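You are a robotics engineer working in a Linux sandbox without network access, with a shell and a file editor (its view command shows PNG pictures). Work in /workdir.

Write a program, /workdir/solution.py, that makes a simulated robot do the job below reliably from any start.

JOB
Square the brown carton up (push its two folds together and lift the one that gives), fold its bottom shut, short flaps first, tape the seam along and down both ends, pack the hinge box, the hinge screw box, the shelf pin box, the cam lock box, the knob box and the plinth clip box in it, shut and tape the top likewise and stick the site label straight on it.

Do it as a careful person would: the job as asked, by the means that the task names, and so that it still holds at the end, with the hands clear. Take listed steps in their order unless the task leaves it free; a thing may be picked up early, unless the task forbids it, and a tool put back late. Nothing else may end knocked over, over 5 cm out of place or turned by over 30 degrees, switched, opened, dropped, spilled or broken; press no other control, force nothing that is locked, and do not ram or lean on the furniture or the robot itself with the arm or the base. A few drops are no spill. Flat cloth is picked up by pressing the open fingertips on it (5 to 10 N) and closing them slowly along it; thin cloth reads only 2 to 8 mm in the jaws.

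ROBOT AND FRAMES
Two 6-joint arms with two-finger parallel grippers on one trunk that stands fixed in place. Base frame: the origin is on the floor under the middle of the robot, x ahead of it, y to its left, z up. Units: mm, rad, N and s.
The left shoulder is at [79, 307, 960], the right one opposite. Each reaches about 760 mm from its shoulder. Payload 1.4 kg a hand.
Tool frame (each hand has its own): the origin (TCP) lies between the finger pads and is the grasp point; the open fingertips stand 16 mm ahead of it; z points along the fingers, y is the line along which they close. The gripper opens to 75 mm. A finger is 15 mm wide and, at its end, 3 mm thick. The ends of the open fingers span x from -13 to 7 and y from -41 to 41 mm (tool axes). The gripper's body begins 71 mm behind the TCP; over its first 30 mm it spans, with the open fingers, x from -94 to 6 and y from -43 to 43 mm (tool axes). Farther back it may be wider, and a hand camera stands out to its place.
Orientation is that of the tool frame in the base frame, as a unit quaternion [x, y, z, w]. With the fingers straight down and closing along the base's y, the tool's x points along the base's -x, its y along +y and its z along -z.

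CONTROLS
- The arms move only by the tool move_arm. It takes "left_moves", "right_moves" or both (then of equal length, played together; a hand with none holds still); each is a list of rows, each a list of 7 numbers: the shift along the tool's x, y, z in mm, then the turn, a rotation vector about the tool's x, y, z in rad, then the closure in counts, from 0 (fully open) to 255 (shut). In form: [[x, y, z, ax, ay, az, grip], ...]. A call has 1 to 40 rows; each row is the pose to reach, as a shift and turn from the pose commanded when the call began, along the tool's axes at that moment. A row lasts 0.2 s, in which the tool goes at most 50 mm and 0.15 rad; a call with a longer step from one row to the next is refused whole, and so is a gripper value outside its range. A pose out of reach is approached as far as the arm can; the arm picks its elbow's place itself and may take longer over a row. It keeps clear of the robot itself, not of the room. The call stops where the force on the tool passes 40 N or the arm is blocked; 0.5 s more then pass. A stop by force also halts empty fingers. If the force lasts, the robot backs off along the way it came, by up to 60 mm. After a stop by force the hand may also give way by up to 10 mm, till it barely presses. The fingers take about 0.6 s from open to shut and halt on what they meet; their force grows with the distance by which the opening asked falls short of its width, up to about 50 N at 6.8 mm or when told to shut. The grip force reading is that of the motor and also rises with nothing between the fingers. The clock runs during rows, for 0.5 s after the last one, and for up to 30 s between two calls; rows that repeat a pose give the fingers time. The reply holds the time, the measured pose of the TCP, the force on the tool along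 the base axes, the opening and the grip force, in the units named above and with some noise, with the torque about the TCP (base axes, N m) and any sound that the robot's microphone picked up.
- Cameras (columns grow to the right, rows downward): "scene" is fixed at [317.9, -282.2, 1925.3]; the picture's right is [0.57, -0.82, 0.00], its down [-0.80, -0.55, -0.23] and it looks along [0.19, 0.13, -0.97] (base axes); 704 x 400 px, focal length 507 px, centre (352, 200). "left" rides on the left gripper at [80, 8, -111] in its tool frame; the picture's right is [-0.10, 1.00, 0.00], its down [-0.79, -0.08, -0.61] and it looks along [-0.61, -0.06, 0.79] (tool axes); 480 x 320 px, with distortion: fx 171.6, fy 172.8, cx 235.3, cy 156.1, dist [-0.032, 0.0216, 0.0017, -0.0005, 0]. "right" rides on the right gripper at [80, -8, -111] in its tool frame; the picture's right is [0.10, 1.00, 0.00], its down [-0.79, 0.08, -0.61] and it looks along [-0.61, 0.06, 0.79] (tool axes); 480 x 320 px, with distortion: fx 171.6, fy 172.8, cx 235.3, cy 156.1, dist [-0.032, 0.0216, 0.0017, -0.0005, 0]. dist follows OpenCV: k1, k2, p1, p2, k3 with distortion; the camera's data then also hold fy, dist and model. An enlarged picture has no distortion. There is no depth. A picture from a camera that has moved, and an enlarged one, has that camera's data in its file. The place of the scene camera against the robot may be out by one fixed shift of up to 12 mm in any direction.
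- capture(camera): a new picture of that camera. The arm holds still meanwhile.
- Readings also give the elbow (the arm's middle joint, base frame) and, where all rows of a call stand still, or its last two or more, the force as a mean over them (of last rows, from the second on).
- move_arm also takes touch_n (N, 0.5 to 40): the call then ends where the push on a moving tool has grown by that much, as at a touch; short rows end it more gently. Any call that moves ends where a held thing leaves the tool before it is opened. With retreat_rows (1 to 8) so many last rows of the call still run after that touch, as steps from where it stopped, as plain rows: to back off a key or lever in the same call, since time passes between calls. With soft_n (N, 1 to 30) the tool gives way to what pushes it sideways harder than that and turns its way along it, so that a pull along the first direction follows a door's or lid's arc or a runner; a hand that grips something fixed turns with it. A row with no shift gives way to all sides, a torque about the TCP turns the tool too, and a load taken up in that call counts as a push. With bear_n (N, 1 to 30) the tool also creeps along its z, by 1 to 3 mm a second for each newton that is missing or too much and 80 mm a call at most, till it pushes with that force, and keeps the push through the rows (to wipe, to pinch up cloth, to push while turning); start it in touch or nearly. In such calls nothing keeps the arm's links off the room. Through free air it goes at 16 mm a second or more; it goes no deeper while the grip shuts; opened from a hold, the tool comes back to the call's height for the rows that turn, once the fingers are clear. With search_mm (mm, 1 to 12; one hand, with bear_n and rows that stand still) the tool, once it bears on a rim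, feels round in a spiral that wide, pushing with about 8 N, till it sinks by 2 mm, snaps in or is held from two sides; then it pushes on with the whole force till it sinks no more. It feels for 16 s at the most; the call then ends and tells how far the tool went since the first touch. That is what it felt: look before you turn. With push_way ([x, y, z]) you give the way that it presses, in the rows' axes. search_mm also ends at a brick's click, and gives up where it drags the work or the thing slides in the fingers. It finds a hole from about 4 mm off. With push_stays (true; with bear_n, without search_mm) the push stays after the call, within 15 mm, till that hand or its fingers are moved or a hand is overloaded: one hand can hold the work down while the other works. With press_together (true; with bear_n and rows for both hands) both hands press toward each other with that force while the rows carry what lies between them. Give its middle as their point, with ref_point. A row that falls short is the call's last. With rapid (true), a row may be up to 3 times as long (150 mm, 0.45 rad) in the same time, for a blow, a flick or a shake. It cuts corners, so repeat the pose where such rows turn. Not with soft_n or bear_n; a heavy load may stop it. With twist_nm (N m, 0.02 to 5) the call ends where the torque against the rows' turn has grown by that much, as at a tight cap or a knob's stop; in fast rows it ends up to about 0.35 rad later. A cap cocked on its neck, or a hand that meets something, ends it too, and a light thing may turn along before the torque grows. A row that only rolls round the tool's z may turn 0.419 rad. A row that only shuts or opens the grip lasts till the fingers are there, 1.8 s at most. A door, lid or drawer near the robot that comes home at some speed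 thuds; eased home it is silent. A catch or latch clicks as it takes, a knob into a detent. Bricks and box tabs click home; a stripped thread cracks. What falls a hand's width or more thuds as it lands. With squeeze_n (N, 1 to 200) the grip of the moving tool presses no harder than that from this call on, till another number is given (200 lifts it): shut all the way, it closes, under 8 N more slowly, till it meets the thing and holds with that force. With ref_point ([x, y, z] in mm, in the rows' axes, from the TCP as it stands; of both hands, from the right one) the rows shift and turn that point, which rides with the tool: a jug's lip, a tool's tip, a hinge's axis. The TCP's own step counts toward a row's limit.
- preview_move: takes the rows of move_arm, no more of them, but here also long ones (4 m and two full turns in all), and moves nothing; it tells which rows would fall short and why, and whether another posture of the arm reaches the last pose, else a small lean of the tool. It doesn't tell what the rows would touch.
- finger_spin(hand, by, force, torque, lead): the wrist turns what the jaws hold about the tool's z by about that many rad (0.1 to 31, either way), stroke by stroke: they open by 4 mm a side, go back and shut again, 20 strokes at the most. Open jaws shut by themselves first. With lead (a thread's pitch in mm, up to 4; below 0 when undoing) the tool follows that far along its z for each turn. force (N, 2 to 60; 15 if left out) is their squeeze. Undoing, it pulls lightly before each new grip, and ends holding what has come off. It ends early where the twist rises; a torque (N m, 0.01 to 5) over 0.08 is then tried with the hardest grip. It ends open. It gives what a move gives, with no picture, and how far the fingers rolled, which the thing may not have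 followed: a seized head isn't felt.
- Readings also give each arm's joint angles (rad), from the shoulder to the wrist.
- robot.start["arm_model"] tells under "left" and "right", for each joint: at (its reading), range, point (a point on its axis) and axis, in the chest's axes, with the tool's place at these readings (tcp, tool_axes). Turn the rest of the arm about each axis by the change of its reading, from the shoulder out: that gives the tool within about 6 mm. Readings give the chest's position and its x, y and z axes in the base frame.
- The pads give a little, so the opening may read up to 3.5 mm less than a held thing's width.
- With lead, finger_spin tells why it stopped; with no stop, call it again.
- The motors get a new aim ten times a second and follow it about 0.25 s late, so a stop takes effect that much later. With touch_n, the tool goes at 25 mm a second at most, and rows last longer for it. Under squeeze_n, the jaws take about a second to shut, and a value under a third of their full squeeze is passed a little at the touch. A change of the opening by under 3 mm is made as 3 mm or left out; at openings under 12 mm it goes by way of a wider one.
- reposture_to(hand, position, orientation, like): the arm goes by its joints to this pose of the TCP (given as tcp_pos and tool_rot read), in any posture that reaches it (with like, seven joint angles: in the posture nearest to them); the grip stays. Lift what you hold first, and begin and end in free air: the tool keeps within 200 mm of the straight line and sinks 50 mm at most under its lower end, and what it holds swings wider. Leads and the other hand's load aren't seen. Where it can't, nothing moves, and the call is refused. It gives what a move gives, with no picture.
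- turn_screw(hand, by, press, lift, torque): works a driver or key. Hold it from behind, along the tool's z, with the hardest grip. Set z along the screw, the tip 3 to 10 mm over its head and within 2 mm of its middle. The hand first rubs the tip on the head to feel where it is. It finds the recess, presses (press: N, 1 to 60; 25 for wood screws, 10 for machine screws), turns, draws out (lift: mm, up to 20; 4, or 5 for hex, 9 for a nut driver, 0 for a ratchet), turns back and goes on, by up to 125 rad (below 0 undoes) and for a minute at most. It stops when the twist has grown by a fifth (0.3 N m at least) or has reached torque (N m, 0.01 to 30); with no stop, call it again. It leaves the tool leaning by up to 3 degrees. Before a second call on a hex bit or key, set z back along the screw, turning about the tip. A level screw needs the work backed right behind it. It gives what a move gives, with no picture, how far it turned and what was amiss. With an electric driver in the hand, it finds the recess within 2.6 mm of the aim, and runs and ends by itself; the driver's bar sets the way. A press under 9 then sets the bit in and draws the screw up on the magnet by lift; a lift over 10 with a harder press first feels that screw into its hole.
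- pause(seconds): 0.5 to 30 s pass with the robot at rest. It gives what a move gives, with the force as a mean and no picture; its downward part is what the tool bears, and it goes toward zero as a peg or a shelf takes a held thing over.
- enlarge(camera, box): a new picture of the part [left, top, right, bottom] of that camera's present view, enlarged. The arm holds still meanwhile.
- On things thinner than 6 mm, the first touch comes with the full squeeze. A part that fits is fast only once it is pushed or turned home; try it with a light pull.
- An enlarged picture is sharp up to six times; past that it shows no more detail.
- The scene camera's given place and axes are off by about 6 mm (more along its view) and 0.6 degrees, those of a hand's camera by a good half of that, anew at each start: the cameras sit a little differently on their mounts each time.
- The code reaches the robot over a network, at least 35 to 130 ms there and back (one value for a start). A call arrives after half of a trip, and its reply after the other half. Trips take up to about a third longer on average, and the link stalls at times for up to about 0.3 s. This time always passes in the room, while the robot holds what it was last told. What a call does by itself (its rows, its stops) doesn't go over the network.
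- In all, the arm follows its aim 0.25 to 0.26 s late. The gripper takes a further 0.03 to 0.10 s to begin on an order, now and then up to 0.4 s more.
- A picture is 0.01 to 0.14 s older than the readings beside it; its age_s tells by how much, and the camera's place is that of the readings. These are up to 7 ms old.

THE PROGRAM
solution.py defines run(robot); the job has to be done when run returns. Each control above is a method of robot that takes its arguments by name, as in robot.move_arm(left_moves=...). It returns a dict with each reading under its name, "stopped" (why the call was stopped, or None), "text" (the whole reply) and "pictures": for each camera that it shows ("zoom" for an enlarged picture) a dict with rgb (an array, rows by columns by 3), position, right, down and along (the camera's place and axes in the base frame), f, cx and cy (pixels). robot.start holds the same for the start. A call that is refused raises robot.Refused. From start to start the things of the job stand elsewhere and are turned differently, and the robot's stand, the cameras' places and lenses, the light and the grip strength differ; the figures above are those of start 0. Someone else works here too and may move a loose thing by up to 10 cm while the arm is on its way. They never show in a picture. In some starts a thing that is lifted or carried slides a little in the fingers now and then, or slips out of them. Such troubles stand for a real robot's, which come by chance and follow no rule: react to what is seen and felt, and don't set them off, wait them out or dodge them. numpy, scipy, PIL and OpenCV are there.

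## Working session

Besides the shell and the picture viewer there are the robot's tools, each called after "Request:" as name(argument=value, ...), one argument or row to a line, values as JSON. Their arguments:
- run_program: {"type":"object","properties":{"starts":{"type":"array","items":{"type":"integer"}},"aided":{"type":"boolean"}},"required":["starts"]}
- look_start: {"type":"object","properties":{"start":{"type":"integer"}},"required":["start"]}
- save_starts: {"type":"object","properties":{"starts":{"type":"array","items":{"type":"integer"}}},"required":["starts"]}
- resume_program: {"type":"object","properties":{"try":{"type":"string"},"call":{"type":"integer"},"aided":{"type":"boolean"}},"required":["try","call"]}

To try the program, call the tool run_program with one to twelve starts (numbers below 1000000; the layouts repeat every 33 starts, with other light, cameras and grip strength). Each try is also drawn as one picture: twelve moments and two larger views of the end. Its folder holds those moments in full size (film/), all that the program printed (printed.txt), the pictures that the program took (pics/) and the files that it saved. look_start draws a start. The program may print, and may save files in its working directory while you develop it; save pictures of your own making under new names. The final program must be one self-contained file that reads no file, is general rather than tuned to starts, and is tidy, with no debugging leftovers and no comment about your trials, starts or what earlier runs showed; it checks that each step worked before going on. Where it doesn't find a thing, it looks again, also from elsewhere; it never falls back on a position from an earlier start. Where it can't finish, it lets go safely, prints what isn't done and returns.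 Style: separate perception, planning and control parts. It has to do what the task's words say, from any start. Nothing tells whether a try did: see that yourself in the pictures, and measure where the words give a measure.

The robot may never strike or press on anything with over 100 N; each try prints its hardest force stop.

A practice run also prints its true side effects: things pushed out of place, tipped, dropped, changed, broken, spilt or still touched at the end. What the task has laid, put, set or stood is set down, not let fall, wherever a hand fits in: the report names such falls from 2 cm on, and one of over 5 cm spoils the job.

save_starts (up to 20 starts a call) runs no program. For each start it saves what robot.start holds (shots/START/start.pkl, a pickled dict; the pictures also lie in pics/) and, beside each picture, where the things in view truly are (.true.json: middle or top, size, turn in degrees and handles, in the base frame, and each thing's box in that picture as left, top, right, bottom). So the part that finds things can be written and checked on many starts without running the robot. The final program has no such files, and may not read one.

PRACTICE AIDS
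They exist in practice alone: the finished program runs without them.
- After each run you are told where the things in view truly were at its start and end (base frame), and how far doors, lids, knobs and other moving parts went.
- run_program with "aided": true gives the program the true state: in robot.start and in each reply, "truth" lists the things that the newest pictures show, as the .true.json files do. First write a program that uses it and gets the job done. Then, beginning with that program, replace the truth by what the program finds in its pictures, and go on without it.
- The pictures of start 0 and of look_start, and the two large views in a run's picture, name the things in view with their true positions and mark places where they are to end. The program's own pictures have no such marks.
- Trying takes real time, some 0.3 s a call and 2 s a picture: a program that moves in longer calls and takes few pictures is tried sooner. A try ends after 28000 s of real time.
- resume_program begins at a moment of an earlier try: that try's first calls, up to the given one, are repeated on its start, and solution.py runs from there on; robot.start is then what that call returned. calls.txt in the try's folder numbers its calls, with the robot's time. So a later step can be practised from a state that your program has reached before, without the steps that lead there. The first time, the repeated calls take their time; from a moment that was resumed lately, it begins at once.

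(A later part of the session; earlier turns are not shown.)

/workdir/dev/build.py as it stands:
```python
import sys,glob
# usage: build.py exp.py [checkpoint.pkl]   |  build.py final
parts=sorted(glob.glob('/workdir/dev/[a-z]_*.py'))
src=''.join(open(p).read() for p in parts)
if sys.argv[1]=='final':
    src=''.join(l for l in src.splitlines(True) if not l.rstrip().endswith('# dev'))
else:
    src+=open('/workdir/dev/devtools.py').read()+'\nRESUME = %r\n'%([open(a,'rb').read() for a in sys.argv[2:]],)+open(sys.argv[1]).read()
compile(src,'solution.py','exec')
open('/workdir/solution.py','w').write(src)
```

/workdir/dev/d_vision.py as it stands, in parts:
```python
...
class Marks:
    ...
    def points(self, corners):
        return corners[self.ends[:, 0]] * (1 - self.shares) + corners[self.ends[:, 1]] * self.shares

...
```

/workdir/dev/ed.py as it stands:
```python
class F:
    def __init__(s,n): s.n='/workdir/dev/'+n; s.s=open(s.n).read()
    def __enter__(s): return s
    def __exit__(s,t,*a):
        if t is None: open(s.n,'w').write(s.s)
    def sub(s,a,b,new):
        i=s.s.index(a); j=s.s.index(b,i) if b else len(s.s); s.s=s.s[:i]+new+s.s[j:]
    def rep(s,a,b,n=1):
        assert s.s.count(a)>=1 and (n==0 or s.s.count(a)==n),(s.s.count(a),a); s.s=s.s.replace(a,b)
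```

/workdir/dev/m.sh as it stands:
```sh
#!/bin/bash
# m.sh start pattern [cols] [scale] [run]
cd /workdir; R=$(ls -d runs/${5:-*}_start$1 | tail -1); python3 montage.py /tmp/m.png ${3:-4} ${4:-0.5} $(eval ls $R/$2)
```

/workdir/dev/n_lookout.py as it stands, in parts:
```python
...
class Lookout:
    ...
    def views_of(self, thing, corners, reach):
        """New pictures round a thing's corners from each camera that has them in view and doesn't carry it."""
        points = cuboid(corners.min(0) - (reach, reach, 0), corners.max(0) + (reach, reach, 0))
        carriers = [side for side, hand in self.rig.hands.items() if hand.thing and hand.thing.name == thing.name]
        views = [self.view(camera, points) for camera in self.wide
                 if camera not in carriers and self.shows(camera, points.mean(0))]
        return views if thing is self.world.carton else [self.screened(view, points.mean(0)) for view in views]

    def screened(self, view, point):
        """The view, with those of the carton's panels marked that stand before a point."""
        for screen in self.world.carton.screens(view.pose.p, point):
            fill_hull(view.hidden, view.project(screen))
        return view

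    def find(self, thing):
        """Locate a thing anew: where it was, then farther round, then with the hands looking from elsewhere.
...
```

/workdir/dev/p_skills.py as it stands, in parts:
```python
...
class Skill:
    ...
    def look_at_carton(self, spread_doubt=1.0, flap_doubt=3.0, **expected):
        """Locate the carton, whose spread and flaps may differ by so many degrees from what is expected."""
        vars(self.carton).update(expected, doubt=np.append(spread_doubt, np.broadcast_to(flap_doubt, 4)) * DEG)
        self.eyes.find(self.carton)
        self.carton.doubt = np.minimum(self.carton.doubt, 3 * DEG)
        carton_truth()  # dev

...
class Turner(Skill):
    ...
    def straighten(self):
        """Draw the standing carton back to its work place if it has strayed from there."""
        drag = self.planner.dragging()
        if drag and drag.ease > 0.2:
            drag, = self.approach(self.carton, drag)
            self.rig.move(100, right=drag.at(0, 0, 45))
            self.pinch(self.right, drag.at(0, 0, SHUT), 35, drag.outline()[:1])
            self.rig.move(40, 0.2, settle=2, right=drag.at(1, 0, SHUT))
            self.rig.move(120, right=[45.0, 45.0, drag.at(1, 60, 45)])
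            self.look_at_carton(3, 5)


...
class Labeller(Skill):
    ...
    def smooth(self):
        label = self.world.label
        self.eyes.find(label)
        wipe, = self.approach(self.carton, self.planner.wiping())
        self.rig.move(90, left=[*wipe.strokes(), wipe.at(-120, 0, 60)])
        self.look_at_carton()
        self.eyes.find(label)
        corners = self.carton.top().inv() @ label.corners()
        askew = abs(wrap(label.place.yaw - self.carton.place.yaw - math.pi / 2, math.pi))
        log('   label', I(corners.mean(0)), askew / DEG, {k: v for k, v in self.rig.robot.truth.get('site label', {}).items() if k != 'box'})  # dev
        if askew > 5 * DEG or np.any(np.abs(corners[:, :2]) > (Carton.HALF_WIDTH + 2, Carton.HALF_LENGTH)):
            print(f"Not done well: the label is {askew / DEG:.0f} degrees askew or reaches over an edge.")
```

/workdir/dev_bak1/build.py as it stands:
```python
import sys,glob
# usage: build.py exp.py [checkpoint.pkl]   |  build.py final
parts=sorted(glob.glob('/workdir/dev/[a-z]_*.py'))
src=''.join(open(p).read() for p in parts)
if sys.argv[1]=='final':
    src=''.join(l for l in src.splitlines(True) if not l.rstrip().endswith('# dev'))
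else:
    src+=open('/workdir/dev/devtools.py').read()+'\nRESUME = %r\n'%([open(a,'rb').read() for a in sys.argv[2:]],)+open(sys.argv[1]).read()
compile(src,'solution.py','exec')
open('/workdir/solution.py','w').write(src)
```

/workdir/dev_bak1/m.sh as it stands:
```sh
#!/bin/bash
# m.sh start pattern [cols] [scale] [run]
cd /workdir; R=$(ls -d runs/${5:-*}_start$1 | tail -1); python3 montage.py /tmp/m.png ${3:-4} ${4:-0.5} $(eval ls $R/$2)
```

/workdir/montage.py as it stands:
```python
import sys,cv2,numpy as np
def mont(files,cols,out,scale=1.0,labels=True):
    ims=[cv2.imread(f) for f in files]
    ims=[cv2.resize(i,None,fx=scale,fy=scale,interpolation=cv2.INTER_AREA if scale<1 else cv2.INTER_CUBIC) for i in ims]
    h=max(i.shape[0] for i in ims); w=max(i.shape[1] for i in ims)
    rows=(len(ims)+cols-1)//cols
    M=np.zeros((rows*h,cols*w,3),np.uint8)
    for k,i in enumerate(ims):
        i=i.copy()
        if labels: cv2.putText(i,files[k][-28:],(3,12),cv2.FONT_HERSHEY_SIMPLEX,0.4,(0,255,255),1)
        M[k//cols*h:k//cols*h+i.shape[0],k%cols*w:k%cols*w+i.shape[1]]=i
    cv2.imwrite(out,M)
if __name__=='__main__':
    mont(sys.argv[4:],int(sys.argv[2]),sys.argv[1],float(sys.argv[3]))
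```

Request:
resume_program(
  try="065_start7",
  call=545,
  aided=true,
)

```text
start 7: the program ran to its end; ended at 989 s after 96 calls; force stops 0; side effects: none; picture: runs/068_start7/film.png
truly, at the start (base frame, mm): brown carton middle [411.0, -120.0, 742.0], turned -90.0 degrees; hinge box middle [405.0, 319.0, 758.0], turned -64.0 degrees; brown carton inside top [366.0, -120.0, 828.0], turned -90.0 degrees; hinge screw box middle [342.0, 158.0, 756.0], turned 165.0 degrees; shelf pin box middle [289.0, 64.0, 754.0], turned 177.0 degrees; cam lock box middle [524.0, 317.0, 757.0], turned -144.0 degrees; knob box middle [295.0, 280.0, 759.0], turned 122.0 degrees; plinth clip box middle [437.0, 108.0, 757.0], turned -72.0 degrees; site label middle [580.0, 127.0, 815.0], turned -111.0 degrees; brown carton left bottom flap middle [321.0, -84.0, 749.0], turned to 0.0 degrees (shut 90.0, open 0.0); brown carton front bottom flap middle [317.0, -119.0, 742.0], turned to 0.0 degrees (shut 90.0, open 0.0); brown carton left wall middle [411.0, -85.0, 749.0], turned to 2.0 degrees (shut 90.0, open 0.0); brown carton back bottom flap middle [316.0, -289.0, 752.0], turned to 0.0 degrees (shut 90.0, open 0.0); brown carton left top flap middle [501.0, -86.0, 749.0], turned to 0.0 degrees (shut 90.0, open 0.0); brown carton front top flap middle [505.0, -121.0, 742.0], turned to 0.0 degrees (shut 90.0, open 0.0); brown carton back wall middle [410.0, -290.0, 752.0], turned to 178.0 degrees (shut 90.0, open 0.0)
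truly, at the end (base frame, mm): brown carton middle [522.0, -232.0, 792.0], turned -67.0 degrees; site label middle [403.0, -284.0, 846.0], turned -158.0 degrees; brown carton back top flap middle [402.0, -283.0, 843.0], turned to 90.2 degrees (shut 90.0, open 0.0); brown carton left top flap middle [412.0, -193.0, 839.0], turned to 90.0 degrees (shut 90.0, open 0.0); brown carton back wall middle [362.0, -300.0, 792.0], turned to 90.6 degrees (shut 90.0, open 0.0); brown carton left wall middle [395.0, -153.0, 792.0], turned to 89.4 degrees (shut 90.0, open 0.0); brown carton right top flap middle [472.0, -338.0, 839.0], turned to 90.0 degrees (shut 90.0, open 0.0); brown carton front top flap middle [482.0, -248.0, 843.0], turned to 90.3 degrees (shut 90.0, open 0.0); brown carton right wall middle [488.0, -378.0, 792.0], turned to 89.4 degrees (shut 90.0, open 0.0); red tape gun middle [456.0, -513.0, 769.0], turned 3.0 degrees
truly, parts that move: brown carton left bottom flap turns from 90 (shut) to 0 (open) degrees: 0 at the start, 0 to 0 on the way, 0 at the end; brown carton front bottom flap turns from 90 (shut) to 0 (open) degrees: 0 at the start, 0 to 0 on the way, 0 at the end; brown carton left wall turns from 90 (shut) to 0 (open) degrees: 2 at the start, 2 to 89.4 on the way, 89.4 at the end; brown carton back bottom flap turns from 90 (shut) to 0 (open) degrees: 0 at the start, 0 to 0 on the way, 0 at the end; brown carton left top flap turns from 90 (shut) to 0 (open) degrees: 0 at the start, 0 to 90 on the way, 90 at the end; brown carton front top flap turns from 90 (shut) to 0 (open) degrees: 0 at the start, 0 to 90.3 on the way, 90.3 at the end; brown carton back wall turns from 90 (shut) to 0 (open) degrees: 178 at the start, 90.6 to 178 on the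 way, 90.6 at the end; brown carton right wall turns from 90 (shut) to 0 (open) degrees: 89.4 at the start, 89.4 to 89.4 on the way, 89.4 at the end
Trying again, since the site label is not to be seen.
Trying again, since the site label is not to be seen.
Stopped, since the site label is not to be seen. Not done: smooth the label down, take the hands away.
```

```bash
cd /workdir && cat runs/068_start7/log.txt runs/068_start7/printed.txt | grep -v truth | cut -c1-230; dev/m.sh 7 'saw_*.jpg' 2 0.45
```

```text
== checkpoint 20 call 546 t906 -> return_gun
plan GunCarry(75) 1.00
[549]  saw tape gun by rl [0.39, 0.9, 0.9, 0.87] at 409,-550/38 moved 2,1/-0.7
[552] lifted | r tip 377,-600,770 lag -8,2,-16 push 0,0,1 g21.8
[558]  saw tape gun by srl [0.57, 0.8, 0.8, 0.8] at 466,-504/4 moved 3,2/1.9
== checkpoint 21 call 559 t920 -> stick
plan LabelGrasp(25) 1.00
[562]  saw site label by sl [0.6, 0.77, 0.78, 0.78] at 578,133/-20 moved 0,0/0.3
[565] lifted | l tip 538,141,914 lag -2,1,-8 push -3,0,1 g0.4
plan LabelLaying(25) 1.00
[569]  saw carton by srl [0.31, 0.85, 0.86, 0.85] at 444,-263/23 moved 0,0/-0.1 spread 91 flaps 83,86,76,86
[570]  saw site label by s [0.4, 0.9, 0.9, 0.9] at 412,-300/-67 moved -2,-2/-0.1
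[571] laid | l tip 387,-249,861 lag -1,-1,-2 push -1,2,1 g0.4
== checkpoint 22 call 574 t942 -> smooth
[576]  saw site label by sl [0.03] FAILED
[578]  saw site label by sl [0.28, 0.03, 0.02, 0.09] FAILED
[583]  saw site label by srl [0.32, 0.13, 0.1, 0.1] FAILED
[588]  saw site label by srl [0.29, 0.07, 0.07, 0.25] FAILED
TROUBLE 588 the site label is not to be seen
[595]  saw carton by srl [0.3, 0.85, 0.86, 0.86] at 444,-262/23 moved -1,1/-0.5 spread 91 flaps 81,85,78,86
[598]  saw site label by srl [0.01] FAILED
[601]  saw site label by srl [0.31, 0.13, 0.04, 0.08] FAILED
[606]  saw site label by srl [0.34, 0.13, 0.1, 0.09] FAILED
[611]  saw site label by srl [0.33, 0.07, 0.06, 0.05] FAILED
TROUBLE 611 the site label is not to be seen
[618]  saw carton by srl [0.29, 0.85, 0.85, 0.85] at 444,-262/23 moved 0,0/-0.0 spread 91 flaps 80,84,77,84
[621]  saw site label by srl [0.01] FAILED
[624]  saw site label by srl [0.34, 0.06, 0.12, 0.05] FAILED
[629]  saw site label by srl [0.31, 0.13, 0.11, 0.12] FAILED
[634]  saw site label by srl [0.29, 0.06, 0.07, 0.2] FAILED
TROUBLE 634 the site label is not to be seen
GAVE UP 638 the site label is not to be seen
Trying again, since the site label is not to be seen.
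Trying again, since the site label is not to be seen.
Stopped, since the site label is not to be seen. Not done: smooth the label down, take the hands away.
```

View /tmp/m.png

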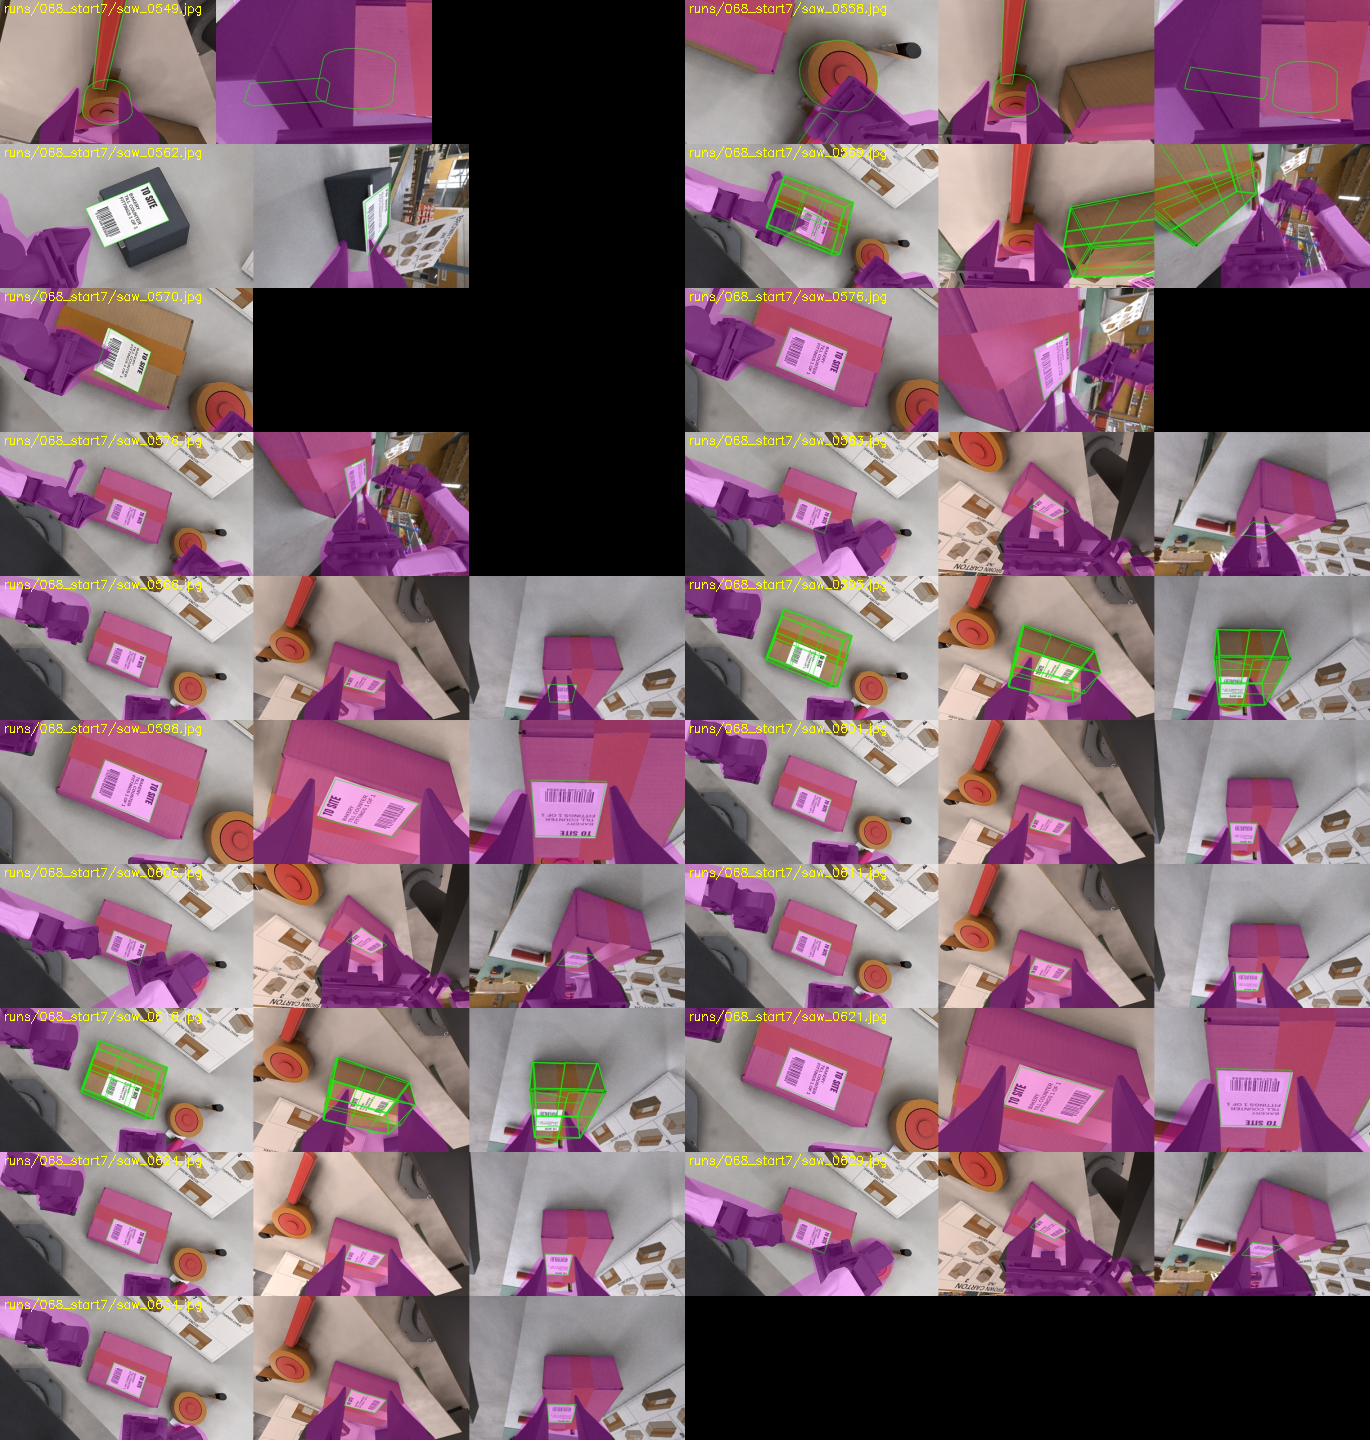

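```bash
cd /workdir/dev && cat > /tmp/e.py <<'E'
import sys; sys.path.insert(0,'/workdir/dev')
from ed import F
with F('n_lookout.py') as f:
    f.rep("        return views if thing is self.world.carton else [self.screened(view, points.mean(0)) for view in views]",
"""        on_table = thing.loose and thing is not self.world.carton
        return [self.screened(view, points.mean(0)) for view in views] if on_table else views""")
with F('p_skills.py') as f:
    f.rep("""        self.look_at_carton(3, 5)
        for face in""","""        self.look_at_carton(3, 0.1, flaps=np.full(4, math.pi / 2))
        for face in""")
    f.rep("""        self.look_at_carton()
        self.eyes.find(label)""","""        self.eyes.find(self.carton)
        self.eyes.find(label)""")
E
python3 /tmp/e.py; python3 build.py exp/a.py
```

```text
(no output)
```

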